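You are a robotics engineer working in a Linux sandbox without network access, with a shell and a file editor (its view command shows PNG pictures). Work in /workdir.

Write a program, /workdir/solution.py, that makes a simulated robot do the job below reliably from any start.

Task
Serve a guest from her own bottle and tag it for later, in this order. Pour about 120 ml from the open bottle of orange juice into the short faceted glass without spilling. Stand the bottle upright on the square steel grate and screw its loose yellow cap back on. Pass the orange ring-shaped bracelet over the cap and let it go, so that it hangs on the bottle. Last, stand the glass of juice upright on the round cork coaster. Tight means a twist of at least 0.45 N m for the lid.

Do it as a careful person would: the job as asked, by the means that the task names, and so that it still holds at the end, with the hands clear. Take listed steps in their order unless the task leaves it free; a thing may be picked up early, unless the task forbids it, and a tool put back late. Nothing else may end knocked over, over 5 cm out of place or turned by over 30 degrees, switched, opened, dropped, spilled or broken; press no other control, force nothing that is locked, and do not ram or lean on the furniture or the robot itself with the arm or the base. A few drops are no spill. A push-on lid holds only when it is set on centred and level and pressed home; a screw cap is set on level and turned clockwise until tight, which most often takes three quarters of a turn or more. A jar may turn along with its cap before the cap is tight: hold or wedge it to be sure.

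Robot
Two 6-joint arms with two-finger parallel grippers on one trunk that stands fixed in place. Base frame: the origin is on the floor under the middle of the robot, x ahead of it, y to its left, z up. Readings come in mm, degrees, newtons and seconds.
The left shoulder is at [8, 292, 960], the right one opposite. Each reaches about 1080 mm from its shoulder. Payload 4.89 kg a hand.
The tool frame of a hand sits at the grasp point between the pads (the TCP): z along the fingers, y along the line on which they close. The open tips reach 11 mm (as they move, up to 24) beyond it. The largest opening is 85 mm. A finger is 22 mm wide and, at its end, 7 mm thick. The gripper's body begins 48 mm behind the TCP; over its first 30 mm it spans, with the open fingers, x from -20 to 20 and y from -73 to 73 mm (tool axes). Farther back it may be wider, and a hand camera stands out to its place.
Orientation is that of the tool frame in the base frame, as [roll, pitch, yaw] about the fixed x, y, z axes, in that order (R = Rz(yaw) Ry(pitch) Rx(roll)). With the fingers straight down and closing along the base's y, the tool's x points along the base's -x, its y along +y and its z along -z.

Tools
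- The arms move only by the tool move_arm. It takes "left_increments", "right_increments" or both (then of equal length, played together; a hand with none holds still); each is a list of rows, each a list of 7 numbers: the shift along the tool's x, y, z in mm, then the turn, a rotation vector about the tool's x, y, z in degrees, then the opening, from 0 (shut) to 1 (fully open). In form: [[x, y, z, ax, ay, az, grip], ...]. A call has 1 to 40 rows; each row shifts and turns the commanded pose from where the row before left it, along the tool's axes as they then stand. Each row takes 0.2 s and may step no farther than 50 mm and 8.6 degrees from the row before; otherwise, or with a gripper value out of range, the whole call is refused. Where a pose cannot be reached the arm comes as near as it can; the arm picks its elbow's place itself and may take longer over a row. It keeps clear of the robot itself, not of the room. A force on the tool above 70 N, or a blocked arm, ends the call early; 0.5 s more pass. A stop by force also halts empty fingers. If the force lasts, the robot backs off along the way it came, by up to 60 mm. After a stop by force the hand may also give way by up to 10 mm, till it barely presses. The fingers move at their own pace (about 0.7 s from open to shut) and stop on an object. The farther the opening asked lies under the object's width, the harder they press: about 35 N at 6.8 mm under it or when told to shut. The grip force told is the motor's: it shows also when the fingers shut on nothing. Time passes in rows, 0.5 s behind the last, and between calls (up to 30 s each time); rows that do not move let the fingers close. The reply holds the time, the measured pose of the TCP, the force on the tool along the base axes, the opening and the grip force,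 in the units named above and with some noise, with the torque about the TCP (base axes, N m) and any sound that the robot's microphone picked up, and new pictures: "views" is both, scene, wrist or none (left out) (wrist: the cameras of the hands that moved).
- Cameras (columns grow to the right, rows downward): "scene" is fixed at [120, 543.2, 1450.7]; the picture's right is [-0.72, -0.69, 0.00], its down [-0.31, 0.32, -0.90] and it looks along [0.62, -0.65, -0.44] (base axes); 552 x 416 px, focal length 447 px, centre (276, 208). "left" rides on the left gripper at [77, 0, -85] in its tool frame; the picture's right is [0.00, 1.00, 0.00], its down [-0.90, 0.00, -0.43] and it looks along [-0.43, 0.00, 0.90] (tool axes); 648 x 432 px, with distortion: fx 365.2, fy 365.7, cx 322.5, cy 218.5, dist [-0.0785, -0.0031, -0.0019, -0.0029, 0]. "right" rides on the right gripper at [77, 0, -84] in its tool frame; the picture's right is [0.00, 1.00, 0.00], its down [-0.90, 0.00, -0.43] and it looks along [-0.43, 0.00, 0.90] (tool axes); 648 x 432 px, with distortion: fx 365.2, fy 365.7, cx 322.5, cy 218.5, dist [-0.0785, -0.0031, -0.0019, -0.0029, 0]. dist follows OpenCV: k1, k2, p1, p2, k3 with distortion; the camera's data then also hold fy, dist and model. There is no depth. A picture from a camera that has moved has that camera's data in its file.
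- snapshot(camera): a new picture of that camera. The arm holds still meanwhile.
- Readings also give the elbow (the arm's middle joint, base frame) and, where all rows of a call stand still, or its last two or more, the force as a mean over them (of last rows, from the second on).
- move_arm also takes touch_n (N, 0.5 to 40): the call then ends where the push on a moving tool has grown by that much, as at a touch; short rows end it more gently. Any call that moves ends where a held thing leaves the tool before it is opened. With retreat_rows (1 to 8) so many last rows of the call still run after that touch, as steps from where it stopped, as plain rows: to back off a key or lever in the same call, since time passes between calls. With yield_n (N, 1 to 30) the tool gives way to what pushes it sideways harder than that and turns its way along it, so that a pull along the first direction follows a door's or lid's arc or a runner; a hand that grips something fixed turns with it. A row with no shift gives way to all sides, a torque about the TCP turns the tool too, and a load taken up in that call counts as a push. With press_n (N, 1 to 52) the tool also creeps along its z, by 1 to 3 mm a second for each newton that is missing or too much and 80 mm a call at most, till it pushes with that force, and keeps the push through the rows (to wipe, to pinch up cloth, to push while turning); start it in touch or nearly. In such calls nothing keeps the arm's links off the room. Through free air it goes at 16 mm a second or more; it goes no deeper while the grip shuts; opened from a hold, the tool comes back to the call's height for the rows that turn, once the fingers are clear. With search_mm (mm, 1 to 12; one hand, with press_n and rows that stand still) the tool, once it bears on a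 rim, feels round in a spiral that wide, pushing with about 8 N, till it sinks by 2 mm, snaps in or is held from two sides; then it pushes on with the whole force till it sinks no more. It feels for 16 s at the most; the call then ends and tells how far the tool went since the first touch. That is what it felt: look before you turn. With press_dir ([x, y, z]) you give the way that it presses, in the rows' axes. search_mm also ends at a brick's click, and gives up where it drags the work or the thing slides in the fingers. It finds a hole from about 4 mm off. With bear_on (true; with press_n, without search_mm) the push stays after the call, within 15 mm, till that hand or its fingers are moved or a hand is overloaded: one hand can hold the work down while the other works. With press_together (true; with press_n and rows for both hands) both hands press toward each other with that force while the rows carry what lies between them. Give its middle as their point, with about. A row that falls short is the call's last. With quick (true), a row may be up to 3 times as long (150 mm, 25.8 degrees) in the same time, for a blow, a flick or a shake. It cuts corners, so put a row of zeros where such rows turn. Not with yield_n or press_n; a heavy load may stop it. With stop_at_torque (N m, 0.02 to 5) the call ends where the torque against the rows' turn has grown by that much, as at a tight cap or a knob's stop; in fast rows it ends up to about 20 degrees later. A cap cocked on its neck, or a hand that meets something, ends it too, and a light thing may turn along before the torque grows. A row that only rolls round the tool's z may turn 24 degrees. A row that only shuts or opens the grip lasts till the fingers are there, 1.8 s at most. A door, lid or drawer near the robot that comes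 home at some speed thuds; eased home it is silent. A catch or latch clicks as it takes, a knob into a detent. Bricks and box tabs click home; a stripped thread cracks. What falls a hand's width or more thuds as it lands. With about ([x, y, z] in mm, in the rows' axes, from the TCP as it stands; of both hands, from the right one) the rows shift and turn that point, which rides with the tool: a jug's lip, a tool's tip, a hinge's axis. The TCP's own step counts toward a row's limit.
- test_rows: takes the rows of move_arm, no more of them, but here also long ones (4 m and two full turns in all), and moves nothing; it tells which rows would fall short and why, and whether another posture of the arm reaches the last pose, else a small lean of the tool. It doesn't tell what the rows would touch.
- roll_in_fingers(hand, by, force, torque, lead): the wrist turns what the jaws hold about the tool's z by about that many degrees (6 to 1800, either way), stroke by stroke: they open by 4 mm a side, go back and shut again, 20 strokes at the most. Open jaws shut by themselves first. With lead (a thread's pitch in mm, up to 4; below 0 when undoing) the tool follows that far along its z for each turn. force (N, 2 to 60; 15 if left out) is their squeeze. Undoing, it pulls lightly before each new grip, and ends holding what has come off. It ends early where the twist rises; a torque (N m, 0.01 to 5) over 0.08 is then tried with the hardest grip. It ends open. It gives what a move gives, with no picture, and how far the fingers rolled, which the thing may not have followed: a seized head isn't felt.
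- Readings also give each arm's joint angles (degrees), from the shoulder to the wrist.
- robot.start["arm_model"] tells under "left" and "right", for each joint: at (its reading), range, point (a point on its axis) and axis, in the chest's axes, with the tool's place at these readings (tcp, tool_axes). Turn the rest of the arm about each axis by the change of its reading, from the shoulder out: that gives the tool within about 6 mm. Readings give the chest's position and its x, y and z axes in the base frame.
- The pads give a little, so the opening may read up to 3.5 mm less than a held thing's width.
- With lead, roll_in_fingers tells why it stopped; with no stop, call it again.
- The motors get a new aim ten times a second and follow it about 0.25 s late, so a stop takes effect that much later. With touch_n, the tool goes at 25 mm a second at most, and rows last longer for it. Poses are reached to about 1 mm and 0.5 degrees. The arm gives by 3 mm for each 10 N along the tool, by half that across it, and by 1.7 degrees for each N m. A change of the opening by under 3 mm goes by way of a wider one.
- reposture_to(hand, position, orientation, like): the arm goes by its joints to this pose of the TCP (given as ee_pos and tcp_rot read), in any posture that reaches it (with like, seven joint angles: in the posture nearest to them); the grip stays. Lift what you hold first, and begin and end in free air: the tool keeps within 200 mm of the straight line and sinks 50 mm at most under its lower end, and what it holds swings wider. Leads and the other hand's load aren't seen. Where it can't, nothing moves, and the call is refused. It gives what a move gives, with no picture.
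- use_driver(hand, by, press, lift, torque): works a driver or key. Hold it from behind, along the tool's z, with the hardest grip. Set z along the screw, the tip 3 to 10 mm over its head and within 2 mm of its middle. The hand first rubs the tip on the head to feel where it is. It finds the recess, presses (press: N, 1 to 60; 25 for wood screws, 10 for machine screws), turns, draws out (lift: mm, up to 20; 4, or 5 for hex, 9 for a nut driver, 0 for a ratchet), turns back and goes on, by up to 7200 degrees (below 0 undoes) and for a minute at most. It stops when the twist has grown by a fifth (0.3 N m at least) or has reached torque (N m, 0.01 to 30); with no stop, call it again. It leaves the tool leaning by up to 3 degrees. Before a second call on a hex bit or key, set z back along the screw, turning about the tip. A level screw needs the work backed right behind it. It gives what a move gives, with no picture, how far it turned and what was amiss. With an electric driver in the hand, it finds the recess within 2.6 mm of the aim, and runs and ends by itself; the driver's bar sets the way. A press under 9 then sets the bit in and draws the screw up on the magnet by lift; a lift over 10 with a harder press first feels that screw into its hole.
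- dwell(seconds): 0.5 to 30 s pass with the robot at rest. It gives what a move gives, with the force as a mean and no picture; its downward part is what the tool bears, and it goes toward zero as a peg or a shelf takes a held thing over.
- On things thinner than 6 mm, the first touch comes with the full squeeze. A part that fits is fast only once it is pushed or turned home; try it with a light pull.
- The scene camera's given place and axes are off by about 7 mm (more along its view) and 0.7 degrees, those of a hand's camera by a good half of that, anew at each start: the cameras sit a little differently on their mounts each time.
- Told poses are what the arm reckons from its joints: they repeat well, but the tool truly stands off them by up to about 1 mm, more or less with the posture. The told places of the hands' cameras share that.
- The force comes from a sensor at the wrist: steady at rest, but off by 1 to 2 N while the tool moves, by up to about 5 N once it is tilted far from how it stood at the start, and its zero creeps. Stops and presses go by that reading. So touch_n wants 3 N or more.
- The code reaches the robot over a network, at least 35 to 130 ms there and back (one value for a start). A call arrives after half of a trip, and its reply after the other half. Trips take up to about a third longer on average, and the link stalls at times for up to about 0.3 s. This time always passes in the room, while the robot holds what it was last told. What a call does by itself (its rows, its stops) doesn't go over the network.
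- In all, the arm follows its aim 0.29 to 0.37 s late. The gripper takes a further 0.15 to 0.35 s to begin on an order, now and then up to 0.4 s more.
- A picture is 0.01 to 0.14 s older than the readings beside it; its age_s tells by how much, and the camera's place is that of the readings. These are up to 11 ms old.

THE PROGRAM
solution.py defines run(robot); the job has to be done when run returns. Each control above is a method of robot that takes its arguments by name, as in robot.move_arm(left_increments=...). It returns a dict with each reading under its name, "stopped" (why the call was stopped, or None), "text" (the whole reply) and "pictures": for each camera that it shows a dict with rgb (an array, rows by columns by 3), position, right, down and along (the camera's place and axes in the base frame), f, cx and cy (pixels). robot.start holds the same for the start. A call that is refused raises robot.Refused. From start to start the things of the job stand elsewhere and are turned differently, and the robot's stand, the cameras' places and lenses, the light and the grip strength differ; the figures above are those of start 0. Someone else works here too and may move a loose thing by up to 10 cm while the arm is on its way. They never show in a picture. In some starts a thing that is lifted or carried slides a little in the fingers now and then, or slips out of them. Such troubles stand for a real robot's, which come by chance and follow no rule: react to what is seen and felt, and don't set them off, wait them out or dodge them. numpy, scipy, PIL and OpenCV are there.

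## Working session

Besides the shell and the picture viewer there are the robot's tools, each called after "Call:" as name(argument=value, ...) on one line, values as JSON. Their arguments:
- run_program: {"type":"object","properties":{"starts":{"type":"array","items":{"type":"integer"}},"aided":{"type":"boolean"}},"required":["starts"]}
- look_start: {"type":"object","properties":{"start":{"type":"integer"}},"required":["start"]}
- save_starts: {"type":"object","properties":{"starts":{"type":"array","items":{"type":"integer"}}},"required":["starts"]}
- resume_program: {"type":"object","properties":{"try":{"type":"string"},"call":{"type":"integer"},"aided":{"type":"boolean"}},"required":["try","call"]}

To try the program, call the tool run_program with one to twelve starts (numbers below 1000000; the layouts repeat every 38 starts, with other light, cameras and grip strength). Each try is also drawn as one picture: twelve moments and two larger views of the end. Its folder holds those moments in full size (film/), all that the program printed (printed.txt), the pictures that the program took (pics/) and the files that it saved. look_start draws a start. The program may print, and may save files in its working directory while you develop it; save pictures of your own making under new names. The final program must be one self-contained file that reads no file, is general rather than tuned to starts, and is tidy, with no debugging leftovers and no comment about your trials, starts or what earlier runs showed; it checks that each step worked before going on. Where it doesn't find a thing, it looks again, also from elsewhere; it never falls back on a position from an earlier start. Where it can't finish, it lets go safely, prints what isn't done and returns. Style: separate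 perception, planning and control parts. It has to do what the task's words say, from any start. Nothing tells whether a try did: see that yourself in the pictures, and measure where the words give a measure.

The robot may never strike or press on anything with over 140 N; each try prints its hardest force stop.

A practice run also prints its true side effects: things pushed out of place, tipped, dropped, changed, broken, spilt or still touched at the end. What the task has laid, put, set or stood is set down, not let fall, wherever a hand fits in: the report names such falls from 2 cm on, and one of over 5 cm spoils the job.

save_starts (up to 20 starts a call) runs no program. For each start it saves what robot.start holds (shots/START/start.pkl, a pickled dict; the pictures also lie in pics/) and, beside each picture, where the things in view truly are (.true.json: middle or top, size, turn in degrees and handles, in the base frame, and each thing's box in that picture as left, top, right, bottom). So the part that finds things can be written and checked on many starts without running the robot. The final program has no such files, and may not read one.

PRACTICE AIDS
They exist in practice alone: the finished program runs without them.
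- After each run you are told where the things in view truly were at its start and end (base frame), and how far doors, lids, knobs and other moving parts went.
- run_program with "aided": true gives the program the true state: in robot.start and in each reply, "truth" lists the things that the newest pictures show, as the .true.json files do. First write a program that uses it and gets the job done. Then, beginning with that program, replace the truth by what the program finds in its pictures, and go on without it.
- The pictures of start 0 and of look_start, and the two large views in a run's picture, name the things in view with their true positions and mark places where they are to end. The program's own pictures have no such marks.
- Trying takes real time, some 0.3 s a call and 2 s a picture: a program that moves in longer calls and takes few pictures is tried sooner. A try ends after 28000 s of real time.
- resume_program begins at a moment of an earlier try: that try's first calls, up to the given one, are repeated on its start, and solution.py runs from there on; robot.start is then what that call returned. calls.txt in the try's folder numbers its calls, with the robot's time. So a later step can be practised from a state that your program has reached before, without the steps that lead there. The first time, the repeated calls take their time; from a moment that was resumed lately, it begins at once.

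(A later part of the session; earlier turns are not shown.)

```bash
cd /workdir && cat src/b_see_core.py src/e_control.py
```

```text
# ======================================================================================
# Perception
# ======================================================================================

EDGE_FLOOR = 20.0                   # the squared strength, in units of the grain, at which an edge half counts


def smooth(image, sigma):
    return cv2.GaussianBlur(image, (0, 0), sigma)


def seen_mean(values, least_share=0.5):
    """The mean over the last axis of what was in view; NaN where too little was."""
    seen = np.isfinite(values)
    count = seen.sum(-1)
    mean = np.where(seen, values, 0).sum(-1) / np.maximum(count, 1)
    return np.where(count >= max(1, least_share * values.shape[-1]), mean, np.nan)


def lookup(image, u, v):
    """The image's values at columns u and rows v; NaN outside it."""
    maps = [np.resize(np.asarray(m, np.float32), (u.size // 1024 + 1, 1024)) for m in (u, v)]
    values = cv2.remap(image, *maps, cv2.INTER_LINEAR, borderMode=cv2.BORDER_CONSTANT, borderValue=(np.nan,) * 4)
    return values.reshape(-1, *image.shape[2:])[:u.size].reshape(u.shape + image.shape[2:])


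def grid(steps, reach):
    """All offsets of up to `reach` steps each way along each axis."""
    return np.array(list(itertools.product(range(-reach, reach + 1), repeat=len(steps)))) * steps


def climb(score, start, steps, scales, reach=3):
    """Maximises score(parameters, scale) on ever finer grids; gives the best parameters and score."""
    best, value = np.asarray(start, float), np.nan
    for scale in scales:
        for _ in range(3):
            offsets = grid(np.asarray(steps, float) * scale, reach)
            values = np.nan_to_num(score(best + offsets, scale), nan=-np.inf)
            if not np.isfinite(values.max()):
                return best, -np.inf
            i = values.argmax()
            best, value = best + offsets[i], values[i]
            if np.all(np.abs(offsets[i]) <= np.abs(offsets).max(0) * 0.99):
                break
    return best, value


def hull_pixels(view, points):
    return cv2.convexHull(np.column_stack(view.project(points)).round().astype(np.int32))


def finger_blocks(opening):
    """Corners, in the tool frame, of blocks that enclose the fingers."""
    tip, half = tip_reach(opening), opening / 2
    parts = [(11, (0, 8), (0, -38)), (12, (7, 15), (-8, -40)), (20, (-8, 36), (-40, -62))]
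    return [np.array([(a, sign * (half + y), tip + z) for a in (-x, x) for y in ys for z in zs])
            for sign in (-1, 1) for x, ys, zs in parts]


def told_mount(picture, tool):
    """The told pose of a hand's camera in the frame of its tool."""
    camera = shift(picture["position"])
    axes = np.column_stack([picture["right"], picture["down"], picture["along"]])
    camera[:3, :3] = Rotation.from_matrix(axes).as_matrix()
    return np.linalg.inv(tool) @ camera


class View:
    """A picture of a hand's camera, to be sampled at points of the room."""

    def __init__(self, picture, tool, opening, mount):
        self.rgb = np.asarray(picture["rgb"], np.float32)
        self.tool, self.opening = tool, opening
        self.focal = float(picture["f"]), float(picture.get("fy", picture["f"]))
        self.centre = float(picture["cx"]), float(picture["cy"])
        self.distortion = [float(k) for k in picture.get("dist", np.zeros(5))]
        self.features, self.layers, self.hidden = {}, {}, np.zeros(self.rgb.shape[:2], np.uint8)
        self.mounted(mount)

    def mounted(self, mount):
        """Places the camera on the tool, and hides the hand's own fingers."""
        self.camera = self.tool @ mount
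        self.eye = self.camera[:3, 3]
        return self.hide(transform(self.tool, block) for block in finger_blocks(self.opening))

    def hide(self, solids):
        """Leaves out what the solids, each given by points on its outside, cover in the picture."""
        mask = np.zeros_like(self.hidden)
        for points in solids:
            if ((points - self.eye) @ self.camera[:3, 2]).min() > 1:
                cv2.fillConvexPoly(mask, hull_pixels(self, points), 1)
        self.hidden, self.layers = self.hidden | cv2.dilate(mask, np.ones((7, 7), np.uint8)), {}
        return self

    def without(self, solids):
        return copy.copy(self).hide(solids)

    def pixels(self, local):
        """Columns and rows of points given in the camera's frame."""
        local = np.asarray(local, np.float32)
        depth = np.maximum(local[..., 2], 1.0)
        x, y = np.clip(local[..., 0] / depth, -3, 3), np.clip(local[..., 1] / depth, -3, 3)
        k1, k2, p1, p2, k3 = self.distortion
        r2 = np.minimum(x * x + y * y, 2.0)
        gain = 1 + r2 * (k1 + r2 * (k2 + r2 * k3))
        u = (x * gain + 2 * p1 * x * y + p2 * (r2 + 2 * x * x)) * self.focal[0] + self.centre[0]
        v = (y * gain + 2 * p2 * x * y + p1 * (r2 + 2 * y * y)) * self.focal[1] + self.centre[1]
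        return np.where(local[..., 2] > 1, u, -10), v

    def project(self, points):
        return self.pixels((points - self.eye) @ self.camera[:3, :3])

    def shows(self, points, border=0):
        u, v = self.project(points)
        return (u > border) & (u < self.rgb.shape[1] - border) & (v > border) & (v < self.rgb.shape[0] - border)

    def pixel_size(self, points):
        return np.linalg.norm(points - self.eye, axis=-1) / self.focal[0]

    def layer(self, feature, blur=0.0):
        """A feature of the picture, blurred by so many pixels; NaN where it is hidden."""
        if feature not in self.features:
            self.features[feature] = feature(self.rgb).astype(np.float32)
        if (feature, blur) not in self.layers:
            image = self.features[feature].copy()
            image[self.hidden > 0] = 0
            if blur:
                weight = smooth(1 - self.hidden.astype(np.float32), blur)
                image = (smooth(image, blur).T / np.maximum(weight, 0.01).T).T.copy()
            image[self.hidden > 0] = np.nan
            self.layers[feature, blur] = image
        return self.layers[feature, blur]

    def sample(self, feature, points, blur=0.0):
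        return lookup(self.layer(feature, blur), *self.project(points))

    def trace(self, curves):
        """The pieces of curves (N x M x 3) in the picture: middles, unit steps to their right, lengths."""
        u, v = self.project(curves)
        du, dv = np.diff(u), np.diff(v)
        length = np.maximum(np.hypot(du, dv), 1e-3)
        return u[:, 1:] - du / 2, v[:, 1:] - dv / 2, -dv / length, du / length, length

    def alignment(self, parts, blur=0.0):
        """How well edges of any kind run along every part of an outline; NaN if about half is out of view."""
        seen = whole = logarithm = 0.0
        for curves in parts:
            u, v, du, dv, length = self.trace(curves)
            edges = lookup(self.layer(edge_field, blur), u, v)
            along = edges[..., 0] * (du * du - dv * dv) + edges[..., 1] * 2 * du * dv
            visible = dot(np.isfinite(along), length)
            mean = dot(np.nan_to_num(along / (0.7 + np.abs(along))), length) / np.maximum(visible, 1e-3)
            logarithm += visible * np.log(np.maximum(mean, 0) + 0.04)
            seen, whole = seen + visible, whole + length.sum(1)
        score = (np.exp(logarithm / np.maximum(seen, 1e-3)) - 0.04) * np.sqrt(seen / whole)
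        return np.where(seen > 0.5 * whole, score, np.nan)

    def contrast(self, feature, curves, reach):
        """How much higher a feature is so many pixels to the left of each piece of the curves than to its right."""
        u, v, du, dv, _ = self.trace(curves)
        left, right = (lookup(self.layer(feature), u + way * du, v + way * dv) for way in (-reach, reach))
        return left - right


def pad_edges():
    """Points on the outline of the open finger pads in the tool frame, and their outward normals."""
    tip, half = 10.8, FULL_OPENING / 2
    edges = [((11, half + 1.5, tip), (11, half + 6.5, tip), (0.5, 0, 1), 8),
             ((9, half, tip), (-7, half, tip), (0, -1, 0), 8),
             ((-11, half, tip - 5), (-11, half, tip - 30), (0, -1, 0), 10)]
    points = np.vstack([np.linspace(a, b, count) for a, b, _, count in edges])
    normals = np.vstack([np.tile(unit(normal), (count, 1)) for _, _, normal, count in edges])
    return np.vstack([points, points * [1, -1, 1]]), np.vstack([normals, normals * [1, -1, 1]])


def mount_from_pads(views, told):
    """How a camera really sits on its tool, from where it sees the open finger pads."""
    grey = smooth(np.median([view.rgb.mean(2) for view in views], axis=0).astype(np.float32), 0.7)
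    points, normals = pad_edges()

    def mounts(errors):
        return told @ shift(errors[..., :3]) @ spin(UP, errors[..., 3])

    def score(errors, scale):
        seen = np.linalg.inv(mounts(errors))
        dark, light = (lookup(grey, *views[0].pixels(transform(seen, points + way * max(scale, 0.3) * normals)))
                       for way in (-1, 1))
        return seen_mean((light - dark) / (light + dark + 10 if scale > 0.5 else 100))

    coarse = np.insert(grid((1.5, 1.5, 2.0), 7), 3, 0.0, axis=1)
    start = coarse[np.nanargmax(score(coarse, 1.5))]
    return mounts(climb(score, start, (1, 1, 1.5, 0.7), (0.6, 0.25, 0.1, 0.04), 2)[0])


# ---- what is looked for in a picture ----

def warmth(rgb):
    """High on orange, yellow and cork, low on the counter under any light."""
    red, _, blue = cv2.split(smooth(rgb, 0.7))
    return (red - blue) / (red + blue + 20)


def redness(rgb):
    """Higher on the bracelet than on the juice, and on the juice than on the cap."""
    red, green, _ = cv2.split(smooth(rgb, 0.7))
    return (red - green) / (red + green + 20)


def red_light(rgb):
    return np.log(smooth(rgb[..., 0], 0.7) + 10)


def fine_detail(rgb):
    grey = np.log(rgb.mean(2) + 10)
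    return smooth(grey, 1.0) - smooth(grey, 4.0)


def edge_field(rgb):
    """Edges of colour, faint ones as well as strong ones, as vectors at twice their normal's angle."""
    image = np.log(smooth(rgb, 1.0) + 12)
    dx, dy = cv2.Sobel(image, -1, 1, 0), cv2.Sobel(image, -1, 0, 1)
    grain = dx[::3, ::3][(rgb[::3, ::3].min(2) > 25) & (rgb[::3, ::3].max(2) < 250)]
    whiten = np.eye(3)
    for _ in range(3):
        size = np.linalg.norm(grain @ whiten, axis=1)
        quiet = grain[size <= np.quantile(size, 0.7)]
        spread, axes = np.linalg.eigh(quiet.T @ quiet / len(quiet) + 1e-5 * np.eye(3))
        whiten = (axes / np.sqrt(spread)).astype(np.float32)
    dx, dy = dx @ whiten, dy @ whiten
    xx, yy, xy = dot(dx, dx), dot(dy, dy), dot(dx, dy)
    return np.dstack([xx - yy, 2 * xy]) / (smooth(xx + yy, 3.0) + EDGE_FLOOR)[..., None]
# ======================================================================================
# Control
# ======================================================================================

# The most that one row moves (mm, degrees), and whether moves start and end softly.
Pace = namedtuple("Pace", "shift turn soft")
BRISK = Pace(44.0, 8.0, False)
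STEADY = Pace(24.0, 5.0, True)
GENTLE = Pace(12.0, 3.0, True)
PROBE = Pace(5.0, 2.0, False)
CREEP = Pace(1.6, 1.0, False)
ROWS_PER_CALL = 40
ATTEMPTS = 5


class Arms:
    """Moves the two arms along given poses and keeps their latest readings."""

    def __init__(self, robot):
        self.robot, self.readings = robot, robot.start
        self.models = {side: ArmModel(robot.start, side) for side in SIDES}
        self.command = {side: FULL_OPENING for side in SIDES}
        self.load = {side: None for side in SIDES}

    def _call(self, control, **arguments):
        try:
            self.readings = getattr(self.robot, control)(**arguments)
        except self.robot.Refused as refusal:
            raise Trouble(f"{control} was refused: {refusal}") from refusal
        return self.readings["stopped"]

    def pose(self, side):
        pose = shift(self.readings[side + "_ee_pos"])
        pose[:3, :3] = Rotation.from_euler("xyz", self.readings[side + "_tcp_rot"], degrees=True).as_matrix()
        return pose

    def width(self, side):
        return self.readings[side + "_grip_width"]

    def force(self, side):
        return np.array(self.readings.get(side + "_mean force", self.readings[side + "_ft_force"]))

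    def twist(self, side, point):
        """The torque on the tool about the upright through a point, in N m."""
        lever = (self.pose(side)[:3, 3] - point) / 1000
        return self.readings[side + "_torque"][2] + np.cross(lever, self.force(side))[2]

    def is_shut(self, side):
        return self.command[side] == 0

    def is_mobile(self, side):
        """Whether a hand is free to move: it is not shut on a thing that stands."""
        return bool(self.load[side]) or not self.is_shut(side)

    def roll(self, side):
        return self.readings[side + "_joint angles"][6]

    def stance(self, side):
        flipped = self.readings[side + "_joint angles"][5] < 0
        return Stance(side, flipped, self.width(side), self.load[side])

    def wait(self, seconds):
        self._call("dwell", seconds=seconds)

    def picture(self, side):
        return self.robot.snapshot(camera=side)["pictures"][side]

    def send(self, side, poses, **options):
        """One call that steps through the poses; tells why it stopped early, if it did."""
        rows, now = [], self.pose(side)
        for pose in poses:
            step = now[:3, :3].T @ (pose[:3, 3] - now[:3, 3])
            rows.append([*step.tolist(), *turn_between(now, pose).tolist(), self.command[side] / FULL_OPENING])
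            now = pose
        return self._call("move_arm", **{side + "_increments": rows}, **options)

    def follow(self, side, path, pace, **options):
        """Goes along a path of poses at a pace; tells why it stopped early, if it did."""
        path = [self.pose(side), *path]
        spans = [max(np.linalg.norm(b[:3, 3] - a[:3, 3]) / pace.shift,
                     np.linalg.norm(turn_between(a, b)) / pace.turn, 1e-6) for a, b in zip(path, path[1:])]
        clock = np.concatenate([[0.0], np.cumsum(spans)])
        calls = math.ceil(clock[-1] / (ROWS_PER_CALL - 5))
        count = math.ceil(clock[-1] / calls) + (4 if pace.soft else 0)
        row = np.arange(count) + 0.5
        speed = np.minimum(1, np.minimum(row, count - row) / 4) if pace.soft else np.ones(count)
        for call in range(calls):
            marks = np.interp((call + np.cumsum(speed) / speed.sum()) * clock[-1] / calls, clock, range(len(path)))
            legs = np.minimum(marks.astype(int), len(path) - 2)
            poses = [between(path[i], path[i + 1], [mark - i])[0] for i, mark in zip(legs, marks)]
            stopped = self.send(side, poses, **options)
            if stopped:
                return stopped
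            self._make_good(side, poses[-1], 3.0)
        return None

    def _make_good(self, side, goal, tolerance):
        """Takes up what is left between the tool and its goal."""
        now = self.pose(side)
        off, turned = np.linalg.norm(goal[:3, 3] - now[:3, 3]), np.linalg.norm(turn_between(now, goal))
        if off > 20 or turned > 6:
            raise Trouble(f"the {side} arm fell short by {off:.0f} mm and {turned:.0f} degrees")
        if off > tolerance or turned > tolerance * 0.6:
            self.send(side, between(now, goal, (0.5, 1.0)))

    def move(self, side, path, pace, tolerance=3.0):
        """Goes along a path that should be free, to within the tolerance."""
        stopped = self.follow(side, path, pace)
        if stopped:
            raise Trouble(f"the {side} arm was {stopped}")
        self._make_good(side, path[-1], tolerance)

    def feel(self, side, goal, newtons, pace=CREEP):
        """Creeps toward the goal until the tool meets something; tells whether it did."""
        stopped = self.follow(side, [goal], pace, touch_n=newtons)
        if stopped and "as much as was asked" not in stopped:
            raise Trouble(f"the {side} arm was {stopped}")
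        return stopped is not None

    def screw(self, side, point, degrees, until=None):
        """Turns clockwise about the upright through a point; tells whether the twist stopped it.

        With a twist to go on `until`, it presses down as well, to follow the thread.
        """
        tool, count = self.pose(side), math.ceil(degrees / 5.0)
        up, about = tool[:3, :3].T @ UP, tool[:3, :3].T @ (point - tool[:3, 3])
        row = [0.0, 0.0, 0.0, *(-up * degrees / count).tolist(), self.command[side] / FULL_OPENING]
        options = dict(press_n=8.0, press_dir=(-up).tolist(), stop_at_torque=until) if until else {}
        return bool(self._call("move_arm", **{side + "_increments": [row] * count}, about=about.tolist(), **options))

    def grip(self, side, opening):
        self.command[side] = float(np.clip(opening, 0.0, FULL_OPENING))
        self.send(side, [self.pose(side)])
        return self.width(side)

    def reposture(self, side, pose, flipped):
        joints = self.models[side].solve(pose[None], flipped)[0][0].tolist()
        angles = Rotation.from_matrix(pose[:3, :3]).as_euler("xyz", degrees=True)
        for _ in range(ATTEMPTS):
            with contextlib.suppress(Trouble):
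                self._call("reposture_to", hand=side, position=pose[:3, 3].tolist(), orientation=angles.tolist(),
                           like=joints[:2] + [0.0] + joints[2:])
            if self.stance(side).flipped == flipped:
                return
        raise Trouble(f"the {side} wrist did not change its posture")
```

```bash
cd /workdir && cat src/b_see_things.py
```

```text
# ---- how the things look ----

GLASS_FLOOR = 10.0                  # height of the bottom inside the glass
LABEL_TOP = 132.0
BOTTLE_ORDER = 1.42                 # how square the bottle is; see surface()


def surface(places, angles, radii, heights, order=2.0):
    """Points on upright bodies (N x 4: foot and yaw) where their walls face the given angles.

    Their section is a circle, or with an order under 2 a square with rounded corners.
    """
    if order == 2.0:
        outward = direction(angles)
    else:
        facing = direction(angles - places[:, 3:])
        powers = np.abs(facing) ** (order - 1)
        local = np.sign(facing) * powers / dot(powers, np.abs(facing))[..., None] ** (1 - 1 / order)
        outward = local[..., :1] * direction(places[:, 3:]) + local[..., 1:2] * direction(places[:, 3:] + 90)
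    return places[:, None, :3] + np.asarray(radii)[..., None] * outward + np.asarray(heights)[..., None] * UP


def arc(eye, places, radius, height, first, last, count, order=2.0):
    """Level arcs, counter-clockwise; the angles count from the side that faces the camera."""
    angles = bearing(eye - places[:, :3])[:, None] + np.linspace(first, last, count)
    return surface(places, angles, radius, height, order)


def silhouette(eye, places, profile, count, order=2.0):
    """The outline of upright bodies with a profile of (radius, height), counter-clockwise as seen.

    It comes in two parts: down the left flank, round the foot and up the right; and round the top.
    """
    radii, heights = np.array(profile, float).T
    to_eye = eye - places[:, :3]
    lean = radii + np.gradient(radii, heights) * (to_eye[:, 2:] - heights)
    flank = np.degrees(np.arccos(np.clip(lean / np.hypot(to_eye[:, :1], to_eye[:, 1:2]), -0.99, 0.99)))
    sweep, facing = np.linspace(-1, 1, count + 2), bearing(to_eye)[:, None]
    rings = [*range(len(radii))[::-1], *[0] * count, *range(len(radii))]
    lower = facing + np.hstack([-flank[:, ::-1], flank[:, :1] * sweep[1:-1], flank])
    upper = facing + 180 + (180 - flank[:, -1:]) * sweep
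    return [surface(places, lower, radii[rings], heights[rings], order),
            surface(places, upper, radii[-1], heights[-1], order)]


def inner_radius(height):
    """Of the glass, at a height over its foot."""
    return np.interp(height, (GLASS_FLOOR, 56, 62, 90), (26.8, 33.7, 38.5, 39.3))


def juice_volume(level):
    heights = np.linspace(GLASS_FLOOR, max(level, GLASS_FLOOR), 50)
    return math.pi * np.mean(inner_radius(heights) ** 2) * (heights[-1] - GLASS_FLOOR) / 1000


def juice_curves(eye, places, level):
    return silhouette(eye, places, [(inner_radius(z), z) for z in np.linspace(GLASS_FLOOR, level, 6)], 12)


def glass_curves(eye, places):
    cone = [(28.3 + 0.15 * z, z) for z in range(1, 56, 9)]
    rim = [arc(eye, places, 40.5, 89.5, 75, 285, 15), arc(eye, places, 40.5, 89.5, -75, 75, 11)]
    return silhouette(eye, places, cone, 10)[:1] + rim


def bottle_curves(eye, places):
    body = [(36.0, 3)] + [(37.2, z) for z in range(15, 130, 14)]
    label_top = arc(eye, places, 37.2, LABEL_TOP, -75, 75, 16, BOTTLE_ORDER)
    return silhouette(eye, places, body, 13, BOTTLE_ORDER)[:1] + [label_top]


def coaster_curves(eye, places):
    return silhouette(eye, places, [(RADIUS["coaster"], 0.5), (RADIUS["coaster"], HEIGHT["coaster"])], 12)


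def cap_curves(eye, places):
    side = silhouette(eye, places, [(20.1, 0.4), (20.1, 13.3)], 16)[0]
    return [side, arc(eye, places, 19.1, 15.0, 110, 250, 15), arc(eye, places, 19.6, 14.4, -60, 60, 9)]


def ring_curves(eye, places):
    hole = [arc(eye, places, 29.0, 13.5, -55, 55, 7), arc(eye, places, 29.0, 0.5, 125, 235, 7)]
    return silhouette(eye, places, [(32.0, 0.5), (32.0, 13.5)], 12) + hole


def grate_curves(eye, places):
    """Lines along its bars."""
    poses, span = frame(places[:, :3], places[:, 3]), np.linspace(-GRATE_SIDE / 2, GRATE_SIDE / 2, 9)
    return [transform(poses, np.array([(x, 0.93 * y, HEIGHT["grate"]) for x in span])) for y in span[::2]]


# How a thing is known in a picture: the curves that its edges run along; arcs (radius, height,
# half their angle) on which it is warm in colour and beside it; the step of the search; the
# yaws that look different; the finest blur that its edges are matched at; the least score.
Look = namedtuple("Look", "curves warm cold step yaws finest least")
LOOKS = {
    "bottle": Look(bottle_curves, (38, 9, 50), (62, 0, 60), 8.0, (0, 30, 60), 0.0, 0.3),
    "grate": Look(grate_curves, None, None, 22.0, range(0, 180, 20), 6.0, 0.3),
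    "coaster": Look(coaster_curves, (36, 6, 160), (66, 0, 160), 8.0, (0,), 0.0, 0.3),
    "cap": Look(cap_curves, (11, 15, 160), (36, 7, 160), 6.0, (0,), 0.0, 0.3),
    "ring": Look(ring_curves, (30.5, 7, 160), (12, 7, 160), 6.0, (0,), 0.0, 0.3),
    "glass": Look(glass_curves, None, None, 6.0, (0,), 0.0, 0.17),
}


def served_look(juice):
    """The look of the glass with so many ml in it: that of the juice."""
    levels = np.arange(GLASS_FLOOR, HEIGHT["glass"])
    level = np.interp(juice, [juice_volume(z) for z in levels], levels)
    return Look(lambda eye, places: juice_curves(eye, places, level),
                (26, (GLASS_FLOOR + level) / 2, 50), (55, 0, 90), 6.0, (0,), 0.0, 0.45)


def match(look, view, places, blur):
    """How well a view shows a thing at each of the places, with edges blurred by so many mm; NaN if it can't tell."""
    scores = np.full(len(places), np.nan)
    inside = view.shows(places[:, :3] + 20 * UP, -60)
    if not inside.any():
        return scores
    places = places[inside]
    blur = round(2 * max(blur, look.finest) / np.median(view.pixel_size(places[:, :3]))) / 2
    scores[inside] = view.alignment(look.curves(view.eye, places), blur)
    if look.warm:
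        warm, cold = (seen_mean(view.sample(warmth, arc(view.eye, places, radius, height, -half, half, 7)), 0.2)
                      for radius, height, half in (look.warm, look.cold))
        scores[inside] *= np.clip(np.nan_to_num(warm - cold, nan=0.05) / 0.08, 0, 1)
    return scores


def joint_match(look, views, places, blur):
    """The mean match of the views that can tell, counting for less the fewer of them there are."""
    scores = np.array([match(look, view, places, blur) for view in views])
    return np.nansum(scores, 0) / (np.isfinite(scores).sum(0) + 1) * (2 if len(views) == 1 else 1)


def refine(look, views, place):
    """The nearest place at which the views agree best with a thing's look, and its score."""
    turns = len(look.yaws) > 1

    def places(parameters):
        x, y, yaw = parameters.T if turns else (*parameters.T, 0 * parameters[:, 0])
        return np.column_stack([x, y, np.full(len(x), place.foot[2]), yaw])

    start = [*place.foot[:2], place.yaw][:2 + turns]
    best, score = climb(lambda parameters, blur: joint_match(look, views, places(parameters), blur),
                        start, (0.7, 0.7, 2.0)[:len(start)], (3.0, 1.5, 0.7, 0.3))
    return Place(np.array([*best[:2], place.foot[2]]), best[2] if turns else place.yaw), score


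def search(look, views, low, high, height=TABLE):
    """The best place of a thing between two corners of the floor plan, and its score."""
    xs, ys = (np.arange(a, b + look.step, look.step) for a, b in zip(low, high))
    places = np.array(np.meshgrid(xs, ys, [height], look.yaws)).reshape(4, -1).T
    scores, found = joint_match(look, views, places, look.step / 2), []
    for _ in range(3):
        best = places[scores.argmax()]
        found.append(refine(look, views, Place(best[:3], best[3])))
        scores[np.linalg.norm(places[:, :2] - best[:2], axis=1) < 25] = -np.inf
    return max(found, key=lambda candidate: candidate[1])


def locate(look, view, known, reach):
    """Where one view shows a thing that is at its known place or within reach of it; or None."""
    stayed = refine(look, [view], known)
    moved = search(look, [view], known.foot[:2] - reach, known.foot[:2] + reach, known.foot[2])
    place, score = moved if moved[1] > 1.1 * stayed[1] else stayed
    return place if score >= look.least else None


def looks_the_same(before, after, name, foot):
    """Whether two views from one pose show the same round a flat thing, as far as both of them see it."""
    points = foot + np.insert(grid((2.0, 2.0), int(0.45 * RADIUS[name]) + 4), 2, HEIGHT[name], axis=1)
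    a, b = (view.sample(fine_detail, points) for view in (before, after))
    seen = np.isfinite(a + b)
    return seen.mean() < 0.15 or np.corrcoef(a[seen], b[seen])[0, 1] > 0.45


def chip_yaw(views, foot):
    """The side of the bracelet on which its black chip sits."""
    angles, dark = np.arange(0.0, 360.0, 5.0), []
    for view in views:
        points = foot + 33 * direction(angles[:, None] + (-10, -5, 0, 5, 10)) + 11 * UP
        light = view.sample(red_light, points).mean(1)
        if np.isfinite(light).any():
            dark.append((np.nanmedian(light) - light) / view.pixel_size(foot))
    return angles[np.nansum(dark, 0).argmax()] if dark else 0.0


def level_places(spots, height):
    return np.column_stack([spots, np.tile((height, 0.0), (len(spots), 1))])


def find_collar(view, foot):
    """Where the yellow collar under the thread shows the bottle's foot to be; None if it isn't near there."""
    def score(spots, scale):
        places = level_places(spots, foot[2])
        lower, upper = (view.contrast(warmth, arc(view.eye, places, radius, height, -95, 95, 25), 1.5 + scale)
                        for radius, height in ((20.4, 214.5), (18.7, 219.0)))
        lower, upper = (np.maximum(seen_mean(np.clip(edge, -0.25, 0.25)), 0) for edge in (lower, -upper))
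        return np.sqrt(lower * upper)

    best, value = climb(score, foot[:2], (1.0, 1.0), (0.7, 0.15), 14)
    return np.append(best, foot[2]) if value > 0.06 else None


def trial_places(view, thing, offsets):
    """The camera in a held thing's own frame, and the thing's places there if it is off by each of the offsets."""
    return transform(np.linalg.inv(thing), view.eye[None])[0], np.insert(offsets, 3, 0.0, axis=1)


def offset_in_hand(name, view, thing, axis, span):
    """How far, within a span along one of its own axes, a held thing is seen to be from its supposed pose."""
    steps = np.arange(*span, 0.2)
    eye, places = trial_places(view, thing, steps[:, None] * axis)
    if name == "bottle":
        label_top = transform(thing, arc(eye, places, 37.2, LABEL_TOP, -12, 12, 21, BOTTLE_ORDER))
        scores = seen_mean(np.clip(view.contrast(redness, label_top, 3.0), -0.1, 0.1)) / 0.1
    else:
        scores = view.alignment([transform(thing, part) for part in LOOKS[name].curves(eye, places)], 1.0)
    scores = np.nan_to_num(scores)
    return np.average(steps, weights=np.maximum(scores - 0.9 * scores.max(), 1e-9)), scores.max()


def label_slide(view, bottle):
    """How far down the held bottle's white label begins, and whether it is in the picture at all."""
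    slides = np.arange(8.0, -40.0, -0.5)
    eye, places = trial_places(view, bottle, slides[:, None] * UP)
    rows = transform(bottle, arc(eye, places, 37.2, LABEL_TOP, -10, 10, 21, BOTTLE_ORDER))
    colour = view.sample(redness, rows, 1.5)
    seen = np.isfinite(colour).mean(1) > 0.3
    if seen.sum() < 8:
        return 0.0, False
    slides, colour = slides[seen], np.nanquantile(colour[seen], 0.8, axis=1)
    ahead = np.array([colour[i:i + 8].max() for i in range(len(colour) - 2)])
    white = ahead.min()
    if white > 0.12 or colour[:ahead.argmin() + 1].max() < white + 0.07:
        return slides[-1], False
    return slides[np.argmax(ahead < white + 0.05)], True


def slide_in_hand(name, view, thing):
    """How far a held thing is seen to have slid along its upright, and whether it still sits well enough."""
    slide, sits_well = 0.0, True
    if name == "bottle":
        slide, sits_well = label_slide(view, thing)
    elif name != "glass":
        slide, score = offset_in_hand(name, view, thing, UP, (-12, 4))
        slide, sits_well = slide * (score > 0.3), score > 0.3 or name == "ring"
    across_view = slide * np.cross(thing[:3, 2], unit(view.tool[:3, 3] - view.eye))
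    return slide if np.linalg.norm(across_view) > 2.0 else 0.0, sits_well


def is_upside_down(view, cap):
    """Whether the cap, at that pose if it were upright, shows its hollow side in place of its evenly lit top."""
    spots = grid((1.0, 1.0), 16)
    spots = spots[np.linalg.norm(spots, axis=1) < 16.5]
    light = view.sample(red_light, transform(cap, np.insert(spots, 2, HEIGHT["cap"], axis=1)), 1.0)
    (x, y), light = spots[np.isfinite(light)].T, light[np.isfinite(light)]
    shading = np.column_stack([x ** 0, x, y, x * x, x * y, y * y])
    return np.std(light - shading @ np.linalg.lstsq(shading, light, rcond=None)[0]) > 0.085


def lies_on_bottle(name, view, foot):
    """Whether a view from above shows the cap on the neck, or the bracelet round it."""
    if name == "cap":
        place, score = refine(LOOKS[name], [view], Place(foot + SEAT[name] * UP, 0.0))
        return score > 0.45 and gap(place.foot, foot) < 6

    def hoops(heights):
        places = level_places(foot[None, :2], foot[2])
        arcs = np.vstack([arc(view.eye, places, 30.5, height, -80, 80, 17) for height in heights])
        return np.median(np.nan_to_num(view.sample(redness, arcs)).max(0))

    return hoops(range(176, 212, 2)) > max(hoops((140, 145, 150)), 0.2) + 0.06


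def shows_cork(view, foot):
    """Whether the near rim of the coaster is to be seen there, in front of the glass that stands on it."""
    places = level_places(foot[None, :2], foot[2])
    on, beside = (view.sample(warmth, arc(view.eye, places, radius, height, -80, 80, 33), 1.0)
                  for radius, height in ((42.0, HEIGHT["coaster"]), (64.0, 0.0)))
    return seen_mean(np.where(np.isfinite(on + beside), on - beside > 0.08, np.nan))[0] > 0.7


def juice_in_glass(view, foot):
    """How many ml a view from the side shows in the glass."""
    def outline_contrast(places, level, reach):
        lower, top = (view.contrast(warmth, part, reach) for part in juice_curves(view.eye, places, level))
        return seen_mean(np.clip(lower, -0.3, 0.3)), seen_mean(np.clip(top[:, 2:-2], -0.3, 0.3))

    def best_level(place, levels, reach):
        scores = np.nan_to_num([sum(outline_contrast(place, level, reach))[0] for level in levels])
        return levels[scores.argmax()], scores.max()

    place = level_places(foot[None, :2], foot[2])
    level, score = best_level(place, np.arange(GLASS_FLOOR + 1, 88.0, 1.0), 4.0)
    if score < 0.15:
        return 0.0
    best, _ = climb(lambda spots, scale: outline_contrast(level_places(spots, foot[2]), level, 1 + 2 * scale)[0],
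                    foot[:2], (1.0, 1.0), (1.0, 0.3))
    levels = np.arange(max(level - 5, GLASS_FLOOR + 0.2), level + 5, 0.25)
    return juice_volume(best_level(level_places(best[None], foot[2]), levels, 1.5)[0])


def solid_of(name, pose):
    """Points whose hull encloses a thing."""
    if name == "grate":
        corners = np.array(list(itertools.product((-1, 1), (-1, 1), (0, 1))))
        return transform(pose, corners * [GRATE_SIDE / 2 + 4, GRATE_SIDE / 2 + 4, HEIGHT[name]])
    rings = [(45, 0), (45, 160), (24, 238)] if name == "bottle" else [(RADIUS[name] + 3, z) for z in (0, HEIGHT[name])]
    return transform(pose, np.vstack([radius * direction(np.arange(0.0, 360, 20)) + z * UP for radius, z in rings]))
```

```bash
cd /workdir && cat src/c_plan_core.py; cat dev/t16.py dev/v.py
```

```text
# ======================================================================================
# Planning
# ======================================================================================

# The shoulders are level with the counter, which curves round to the left one: a wider outward
# swing than this would bring a shoulder's housing against its edge.
OUTWARD_SWING = {"left": -20.0, "right": -45.0}


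class ArmModel:
    """Closed-form kinematics of one arm, read off the robot's own description of it.

    The wrist has two postures.  Plain, it reaches farthest with the fingers pointing down;
    flipped, it stays above a level tool, which is how things are taken from the side.
    """

    def __init__(self, start, side):
        model, used = start["arm_model"][side], [0, 1, 3, 4, 5, 6]
        chest = np.array(start["chest position"], float)
        points = np.array(model["point"])[used] + chest
        axes = unit(np.array(model["axis"])[used])
        tcp, tool = np.array(model["tcp"]) + chest, np.array(model["tool_axes"]).T
        normal = axes[1]
        self.limits = np.array(model["range"])[used]
        self.middle = self.limits.mean(1)
        self.limits[0, 0] = OUTWARD_SWING[side]
        self.base = points[0]
        self.hand_length = (tcp - points[4]) @ tool[:, 2]
        wrist = tcp - self.hand_length * tool[:, 2]
        self.offsets = (np.vstack([points[1:4], wrist]) - self.base) @ normal
        self.wrist_link = (wrist - points[4]) @ axes[4]
        upper, fore = (v - (v @ normal) * normal for v in np.diff(points[1:4], axis=0))
        self.upper, self.fore = np.linalg.norm(upper), np.linalg.norm(fore)
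        self.handed = np.sign(np.cross(normal, UP) @ (wrist - self.base))
        self.plain = np.sign(np.cross(normal, tool[:, 2]) @ axes[4])
        self.senses = np.sign([axes[0] @ UP, 1, axes[2] @ normal, axes[3] @ normal, 1, axes[5] @ tool[:, 2]])
        self.zero = np.array(model["at"])[used] - self._angles(normal, upper, fore, axes[4], tool)

    def _angles(self, normal, upper, fore, wrist_axis, tool):
        def angle(a, b, axis):
            return np.degrees(np.arctan2(dot(np.cross(a, b), axis), dot(a, b)))

        x, z = tool[..., 0], tool[..., 2]
        return self.senses * np.stack([
            bearing(normal), angle(UP, upper, normal), angle(upper, fore, normal),
            angle(fore, wrist_axis, normal), angle(normal, z, wrist_axis), angle(wrist_axis, x, z)], -1)

    def solve(self, poses, flipped):
        """Joint angles (NaN where out of reach) and the corners of the arm from shoulder to wrist."""
        z = poses[..., :3, 2]
        wrist = poses[..., :3, 3] - self.hand_length * z
        out = wrist - self.base
        with np.errstate(invalid="ignore"):
            radius = np.hypot(out[..., 0], out[..., 1])
            swing = np.degrees(np.arccos(self.offsets[3] / np.where(radius > 170, radius, np.nan)))
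            normal = direction(bearing(out) + self.handed * swing)
            wrist_axis = unit(np.cross(normal, z)) * self.plain * (-1 if flipped else 1)
            span = out - self.wrist_link * wrist_axis - self.offsets[3] * normal
            length = np.linalg.norm(span, axis=-1, keepdims=True)
            along = (self.upper ** 2 - self.fore ** 2 + length ** 2) / (2 * length)
            rise = np.sqrt(self.upper ** 2 - along ** 2)
            upper = (along * span - self.handed * rise * np.cross(normal, span)) / length
            joints = self.zero + self._angles(normal, upper, span - upper, wrist_axis, poses[..., :3, :3])
            joints = self.middle + wrap(joints - self.middle)
        planar = [0 * upper, upper, upper, span, span]
        corners = [self.base + v + self.offsets[i] * normal for v, i in zip(planar, (0, 0, 1, 2, 3))]
        return joints, np.stack(corners + [wrist], -2)


def _link_balls():
    """Balls along the arm: the weights of its corners for each, and the radii."""
    rows, radii = [], []
    for link, first, count, radius in ((0, 0.25, 5, 58.0), (2, 0, 8, 46.0), (3, 0, 3, 52.0), (4, 0.5, 2, 52.0)):
        for t in np.linspace(first, 1, count):
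            rows.append((1 - t) * np.eye(6)[link] + t * np.eye(6)[link + 1])
            radii.append(radius)
    return np.array(rows), np.array(radii)


LINK_WEIGHTS, LINK_RADII = _link_balls()
UPPER_ARM_BALLS = 5
LONG_LINK_BALLS = 11                # those of the upper arm and forearm, which the hand may hit


def hand_balls(opening):
    """Balls (x, y, z, radius) that fill the gripper and its camera, in the tool frame."""
    tip, half = tip_reach(opening), opening / 2
    pairs = [(7, half + 4, tip - 4, 4), (-7, half + 4, tip - 4, 4), (0, half + 8, tip - 22, 11),
             (0, half + 14, tip - 42, 15), (0, half / 2 + 33, -58, 19), (0, 20, -68, 20),
             (-46, 8, -92, 9), (-46, 8, -108, 9)]
    singles = [(0, 0, -105, 38), (0, 0, -135, 39), (0, 0, -170, 41), (0, 0, -205, 42),
               (55, 0, -108, 11), (83, 0, -96, 22)]
    return np.array(pairs + [(x, -y, z, r) for x, y, z, r in pairs] + singles, float)


def load_balls(name):
    """Points on the outside of a thing, as balls of no size, in its own frame."""
    outline = {"bottle": ((36, 0), (41, 12), (41, 85), (41, 160), (29, 190), (20, 212), (18, 232)),
               "glass": ((30, 0), (42, 60), (42, 90))}.get(name, ((RADIUS[name], 0),))
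    around = direction(np.arange(0.0, 360.0, 45.0))
    points = np.vstack([radius * around + height * UP for radius, height in outline])
    return np.column_stack([points, np.zeros(len(points))])


def moved_balls(pose, balls):
    return np.column_stack([transform(pose, balls[:, :3]), balls[:, 3]])


def cylinders_of(name, place):
    """Upright cylinders (x, y, top, radius) that together enclose a standing thing."""
    if name == "bottle":
        parts = [(0, 0, 172, RADIUS[name]), (0, 0, 196, 34), (0, 0, HEIGHT[name], 23)]
    elif name == "grate":
        parts = [(x, y, HEIGHT[name], 21) for x in (-50, 50) for y in (-50, 50)] + [(0, 0, HEIGHT[name], 70)]
    else:
        parts = [(0, 0, HEIGHT[name], RADIUS[name])]
    return moved_balls(frame(*place), np.array(parts, float))


# A thing in a hand: its name and the tool's pose in the thing's frame.
Load = namedtuple("Load", "name tool")
# All that decides how much room an arm takes, apart from the pose of its tool.
Stance = namedtuple("Stance", "side flipped opening load")


class Room:
    """Tells what arm poses cost: infinite where out of reach or in something's way."""

    POST = (0.0, 0.0, 3000.0, 70.0)  # the robot's own column, as a cylinder

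    def __init__(self, models, places, floor=TABLE, balls=np.zeros((0, 4))):
        self.models, self.places, self.floor, self.balls = models, dict(places), floor, balls

    def without(self, *names):
        return Room(self.models, {n: p for n, p in self.places.items() if n not in names}, self.floor, self.balls)

    def having(self, name, place):
        return Room(self.models, {**self.places, name: place}, self.floor, self.balls)

    def beside(self, stance, poses):
        """This room with an arm standing in all of the poses."""
        _, centres, radii = self._body(stance, np.reshape(poses, (-1, 4, 4)))
        balls = np.column_stack([centres.reshape(-1, 3), np.tile(radii, len(centres))])
        return Room(self.models, self.places, self.floor, np.vstack([self.balls, balls[np.isfinite(balls[:, 0])]]))

    def _body(self, stance, poses):
        joints, corners = self.models[stance.side].solve(poses, stance.flipped)
        balls = hand_balls(stance.opening)
        if stance.load:
            balls = np.vstack([balls, moved_balls(np.linalg.inv(stance.load.tool), load_balls(stance.load.name))])
        centres = np.concatenate([LINK_WEIGHTS @ corners, transform(poses, balls[:, :3])], -2)
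        return joints, centres, np.concatenate([LINK_RADII, balls[:, 3]])

    def _strain(self, side, joints):
        limits = self.models[side].limits
        spare = np.minimum(joints - limits[:, 0], limits[:, 1] - joints).min(-1)
        elbow, wrist = joints[..., 2], np.abs(np.sin(np.radians(joints[..., 4])))
        cost = np.maximum(0, 1 - elbow / 40) ** 2 * 4 + np.maximum(0, 1 - wrist / 0.7) ** 2 * 3
        cost += np.maximum(0, 1 - (limits[5, 1] - np.abs(joints[..., 5])) / 16) ** 2 * 2
        return np.where((spare > 3) & (elbow > 9) & (elbow < 152) & (wrist > 0.25), cost, np.inf)

    def in_reach(self, stance, poses):
        return np.isfinite(self._strain(stance.side, self.models[stance.side].solve(poses, stance.flipped)[0]))

    def _crowding(self, centres, radii):
        cylinders = np.vstack([self.POST, *itertools.starmap(cylinders_of, self.places.items())])
        flat = centres.reshape(-1, 3)
        aside = cdist(flat[:, :2], cylinders[:, :2]) - cylinders[:, 3]
        above = flat[:, 2:] - cylinders[:, 2]
        apart = np.hypot(np.maximum(aside, 0), np.maximum(above, 0)) + np.minimum(np.maximum(aside, above), 0)
        things = (apart.min(1).reshape(len(centres), -1) - radii).min(1)
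        table = (centres[..., 2] - radii - self.floor + np.where(radii > 5, -4.0, 1.0))[:, UPPER_ARM_BALLS:]
        links, hand = centres[:, :LONG_LINK_BALLS], centres[:, len(LINK_RADII):]
        own = np.linalg.norm(links[:, :, None] - hand[:, None], axis=-1)
        own = (own - radii[:LONG_LINK_BALLS, None] - radii[len(LINK_RADII):]).min((1, 2))
        robot = own + 10
        if len(self.balls):
            apart = (cdist(flat, self.balls[:, :3]) - self.balls[:, 3]).min(1)
            robot = np.minimum(robot, (apart.reshape(len(centres), -1) - radii).min(1))
        cost = np.maximum(0, 1 - things / 35) ** 2 * 2 + np.maximum(0, 1 - robot / 70) ** 2 * 2
        return np.where((things > 6) & (table.min(1) > 0) & (robot > 20), cost, np.inf)

    def cost(self, stance, ways):
        """The cost of each way (N x K poses): that of its worst pose."""
        joints, centres, radii = self._body(stance, ways)
        cost = self._strain(stance.side, joints)
        cost[(np.abs(np.diff(joints, axis=1)) > 170).any((1, 2))] = np.inf
        open_ways = np.flatnonzero(np.isfinite(cost).all(1))
        for batch in np.array_split(open_ways, 1 + len(open_ways) * ways.shape[1] // 200):
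            if len(batch):
                cost[batch] += self._crowding(np.concatenate(centres[batch]), radii).reshape(len(batch), -1)
        return cost.max(1)

    def leg(self, stance, a, b, swing):
        """Closely spaced poses from a to b, rolling the long way round if the wrist needs it.

        The tool goes straight, or with `swing` the wrist goes on an arc round the shoulder.
        """
        model = self.models[stance.side]

        def poses(twist):
            turn = np.linalg.norm(turn_between(a, b)) + abs(twist)
            count = 2 + int(max(np.linalg.norm(b[:3, 3] - a[:3, 3]) / 20, turn / (4 if swing else 6)))
            path = between(a, b, np.linspace(0, 1, count), twist)
            if swing:
                wrists = (path[:, :3, 3] - model.hand_length * path[:, :3, 2] - model.base) * [1, 1, 0]
                radii, angles = (np.linspace(*ends[[0, -1]], count)
                                 for ends in (np.linalg.norm(wrists, axis=1), bearing(wrists)))
                path[:, :3, 3] += radii[:, None] * direction(angles) - wrists
            return path

        direct = poses(0.0)
        roll = model.solve(direct, stance.flipped)[0][:, 5]
        jump = np.nansum(np.diff(roll) - wrap(np.diff(roll)))
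        if abs(jump) > 180 and not (stance.load and stance.load.name in VESSELS):
            return poses(jump * model.senses[5])
        return direct

    def _risk(self, load, path):
        """What it costs to carry a thing high up, or over the glass."""
        feet = transform(path, np.linalg.inv(load.tool)[None, :3, 3])[:, 0]
        risk = np.sum(feet[:, 2] - TABLE) / (600 if load.name in VESSELS else 3000)
        if "glass" in self.places:
            risk += 0.3 * np.sum(np.linalg.norm((feet - self.places["glass"].foot)[:, :2], axis=1) < 90)
        return risk

    def route(self, stance, start, goal):
        """A free path of closely spaced poses from start to goal, or None."""
        base = self.models[stance.side].base

        def aside(pose, lift, pull):
            return shift(lift * UP - pull * unit((pose[:3, 3] - base) * [1, 1, 0])) @ pose

        def detours():
            yield []
            for lift, pull in sorted(itertools.product((0, 50, 110, 180, 260, 330), (0, 90, 180, 280)), key=sum)[1:]:
                top = min(start[2, 3], goal[2, 3]) + lift
                yield [aside(pose, max(0, top - pose[2, 3]), pull) for pose in (start, goal)]
            chance = np.random.default_rng(0)
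            for tried in range(160):
                middle = shift(chance.normal(0, 130, 3) * [1, 1, 0]) @ between(start, goal, [chance.random()])[0]
                lifts = chance.uniform(0, (200, 300, 200)) * (tried >= 20)
                corners = [aside(pose, lift, chance.uniform(0, 120)) for pose, lift in zip((start, middle, goal), lifts)]
                yield corners if tried >= 20 else [middle]

        ends = self.cost(stance, np.array([[start], [goal]]))
        if not np.isfinite(ends[1]):
            return None
        best, best_cost = None, np.inf
        for tried, (corners, swing) in enumerate(itertools.product(detours(), (False, True))):
            corners = [start] + corners + [goal]
            path = np.concatenate([self.leg(stance, a, b, swing)[1:] for a, b in zip(corners, corners[1:])])
            cost = 0.02 * len(path) + (self._risk(stance.load, path) if stance.load else 0.0)
            if cost + ends[1] < best_cost:
                away = np.linalg.norm(path[:, :3, 3] - start[:3, 3], axis=1) > (0 if np.isfinite(ends[0]) else 30)
                away[-1] = True
                cost += self.cost(stance, path[None, away.argmax():])[0]
                if cost < best_cost:
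                    best, best_cost = path, cost
            if best is not None and tried >= 87:
                break
        return best
exec(open('/workdir/dev/v.py').read())
run=sys.argv[1]; idx=[int(a) for a in sys.argv[2:]]
ims=[]
for v in views(run):
    if v.e['n'] in idx:
        im=v.rgb.astype(np.uint8).copy(); cv2.putText(im,'#%d %s'%(v.e['n'],v.side),(3,15),0,0.5,(255,255,0)); ims.append(im)
show(tile(ims,2 if len(ims)<5 else 3))
import pickle,json,sys,glob,time,warnings
for f in ('a_base','b_see_core','b_see_things'): exec(open(f'/workdir/src/{f}.py').read())
np.set_printoptions(precision=3,suppress=True,linewidth=200)
def toolof(r,c):
    T=shift(r[c+'_ee_pos']); T[:3,:3]=Rotation.from_euler('xyz',r[c+'_tcp_rot'],degrees=True).as_matrix(); return T
def oldlog(run):
    out=[]
    for e in pickle.load(open(f'/workdir/runs/{run}/log.pkl','rb')):
        for c,p in e['r']['pictures'].items():
            if c!='scene': out.append((c,p,toolof(e['last'],c),e['last'][c+'_grip_width'],e['tag']))
    return out
def upright(v,xy,z0,z1,half,k=4,img=None,foot=900):
    d=unit(np.r_[np.array(xy[:2])-v.eye[:2],0]); r=np.cross(d,UP)
    a,z=np.meshgrid(np.arange(-half,half,1/k),np.arange(z1,z0,-1/k))
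    u,w=v.project(np.r_[xy[:2],foot]+a[...,None]*r+z[...,None]*UP)
    im=cv2.remap((v.rgb if img is None else img).astype(np.uint8),u.astype(np.float32),w.astype(np.float32),cv2.INTER_CUBIC)
    for zz in range(int(z0),int(z1)):
        if zz%10==0:
            y=int((z1-zz)*k); cv2.line(im,(0,y),(12,y),(255,255,255)); cv2.putText(im,str(zz),(14,y+3),0,0.35,(255,255,0))
    for aa in range(-half,half):
        if aa%10==0: x=int((aa+half)*k); cv2.line(im,(x,0),(x,10),(255,255,255)); cv2.line(im,(x,im.shape[0]-10),(x,im.shape[0]),(255,255,255))
    return im
def crop(v,centre,half_mm,size=400,img=None,pts=None,gain=1.0,label=None):
    u,w=v.project(np.asarray(centre,float)); h=half_mm/v.pixel_size(np.asarray(centre,float)); k=size/2/h
    A=np.array([[k,0,size/2-k*u],[0,k,size/2-k*w]],float)
    im=cv2.warpAffine(np.clip((v.rgb if img is None else img)*gain,0,255).astype(np.uint8),A,(size,size),flags=cv2.INTER_CUBIC)
    if pts is not None:
        pu,pw=v.project(pts.reshape(-1,3))
        for a,b in zip(pu,pw):
            if np.isfinite(a+b): cv2.circle(im,(int((a*k+A[0,2])*16),int((b*k+A[1,2])*16)),14,(0,255,0),-1,cv2.LINE_AA,4)
    if label: cv2.putText(im,str(label),(3,12),0,0.4,(255,255,0))
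    return im
def stretch(im,g=9):
    f=(im[...,0]+im[...,1])/2; f=f-cv2.GaussianBlur(f,(0,0),6); return np.repeat(np.clip(128+f*g,0,255)[...,None],3,2)
def hcat(ims):
    h=max(i.shape[0] for i in ims); return np.hstack([cv2.copyMakeBorder(i,0,h-i.shape[0],0,2,cv2.BORDER_CONSTANT) for i in ims])
def tile(ims,cols):
    rows=[hcat(ims[i:i+cols]) for i in range(0,len(ims),cols)]; w=max(r.shape[1] for r in rows)
    return np.vstack([cv2.copyMakeBorder(r,0,2,0,w-r.shape[1],cv2.BORDER_CONSTANT) for r in rows])
def show(im,name='m'): cv2.imwrite(f'/workdir/dev/{name}.png',np.ascontiguousarray(im[:,:,::-1]).astype(np.uint8))

_LOGS={}
def load(run):
    """calls of a run; each picture gets its file, tool pose and opening"""
    if run in _LOGS: return _LOGS[run]
    d=f'/workdir/runs/{run}'; L=pickle.load(open(d+'/log.pkl','rb'))
    files=[f for f in sorted(glob.glob(d+'/pics/*.png')) if not f.split('/')[-1].startswith('000_')]
    last=None; T={}; k=0; n=-1
    for e in L:
        if e['call']=='note': continue
        n+=1; e['n']=n
        if 'left_ee_pos' in e['r']: last=e['r']
        e['last']=last
        if e['pics']: T={**T,**e['truth']}
        e['known']=T
        for c,p in sorted(e['pics'].items()):
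            if e['call']=='start': p['file']=d+f'/pics/000_{c}.png'
            else: p['file']=files[k]; k+=1; assert p['file'].endswith(c+'.png'),(p['file'],c)
    _LOGS[run]=L; return L
def viewof(e,c=None,mount=None):
    c=c or next(iter(e['pics'])); p=dict(e['pics'][c]); p['rgb']=cv2.imread(p['file'])[:,:,::-1]; T=toolof(e['last'],c)
    v=View(p,T,e['last'][c+'_grip_width'],told_mount(p,T) if mount is None else mount); v.side=c; v.e=e; return v
def shots(run): return [e for e in load(run) if e['call']=='snapshot' and 'scene' not in e['pics']]
def feet(e):
    out={}
    for n,t in e['known'].items():
        if n in HEIGHT: out[n]=Place(np.array([*t['centre'][:2],t['foot_top_z'][0]]),t['yaw']+(90 if n=='ring' else 0))
    return out
def mounts(run):
    S=shots(run); out={}
    for c in SIDES:
        vs=[viewof(e) for e in S if c in e['pics'] and e['last'][c+'_grip_width']>84.5][:5]
        if vs: e=load(run)[0]; out[c]=mount_from_pads(vs,told_mount(e['pics'][c],toolof(e['r'],c)))
    return out
def views(run):
    import os
    f=f'/workdir/runs/{run}/mounts2.pkl'
    if not os.path.exists(f): pickle.dump(mounts(run),open(f,'wb'))
    M=pickle.load(open(f,'rb'))
    return [viewof(e,None,M[next(iter(e['pics']))]) for e in shots(run)]
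def visible(v,p,m=30):
    u,w=v.project(np.asarray(p,float)); return m<u<648-m and m<w<432-m and not v.hidden[int(w),int(u)]
def brightness(rgb): return np.log(smooth(rgb[..., 0] + rgb[..., 1], 0.6) + 20)
```

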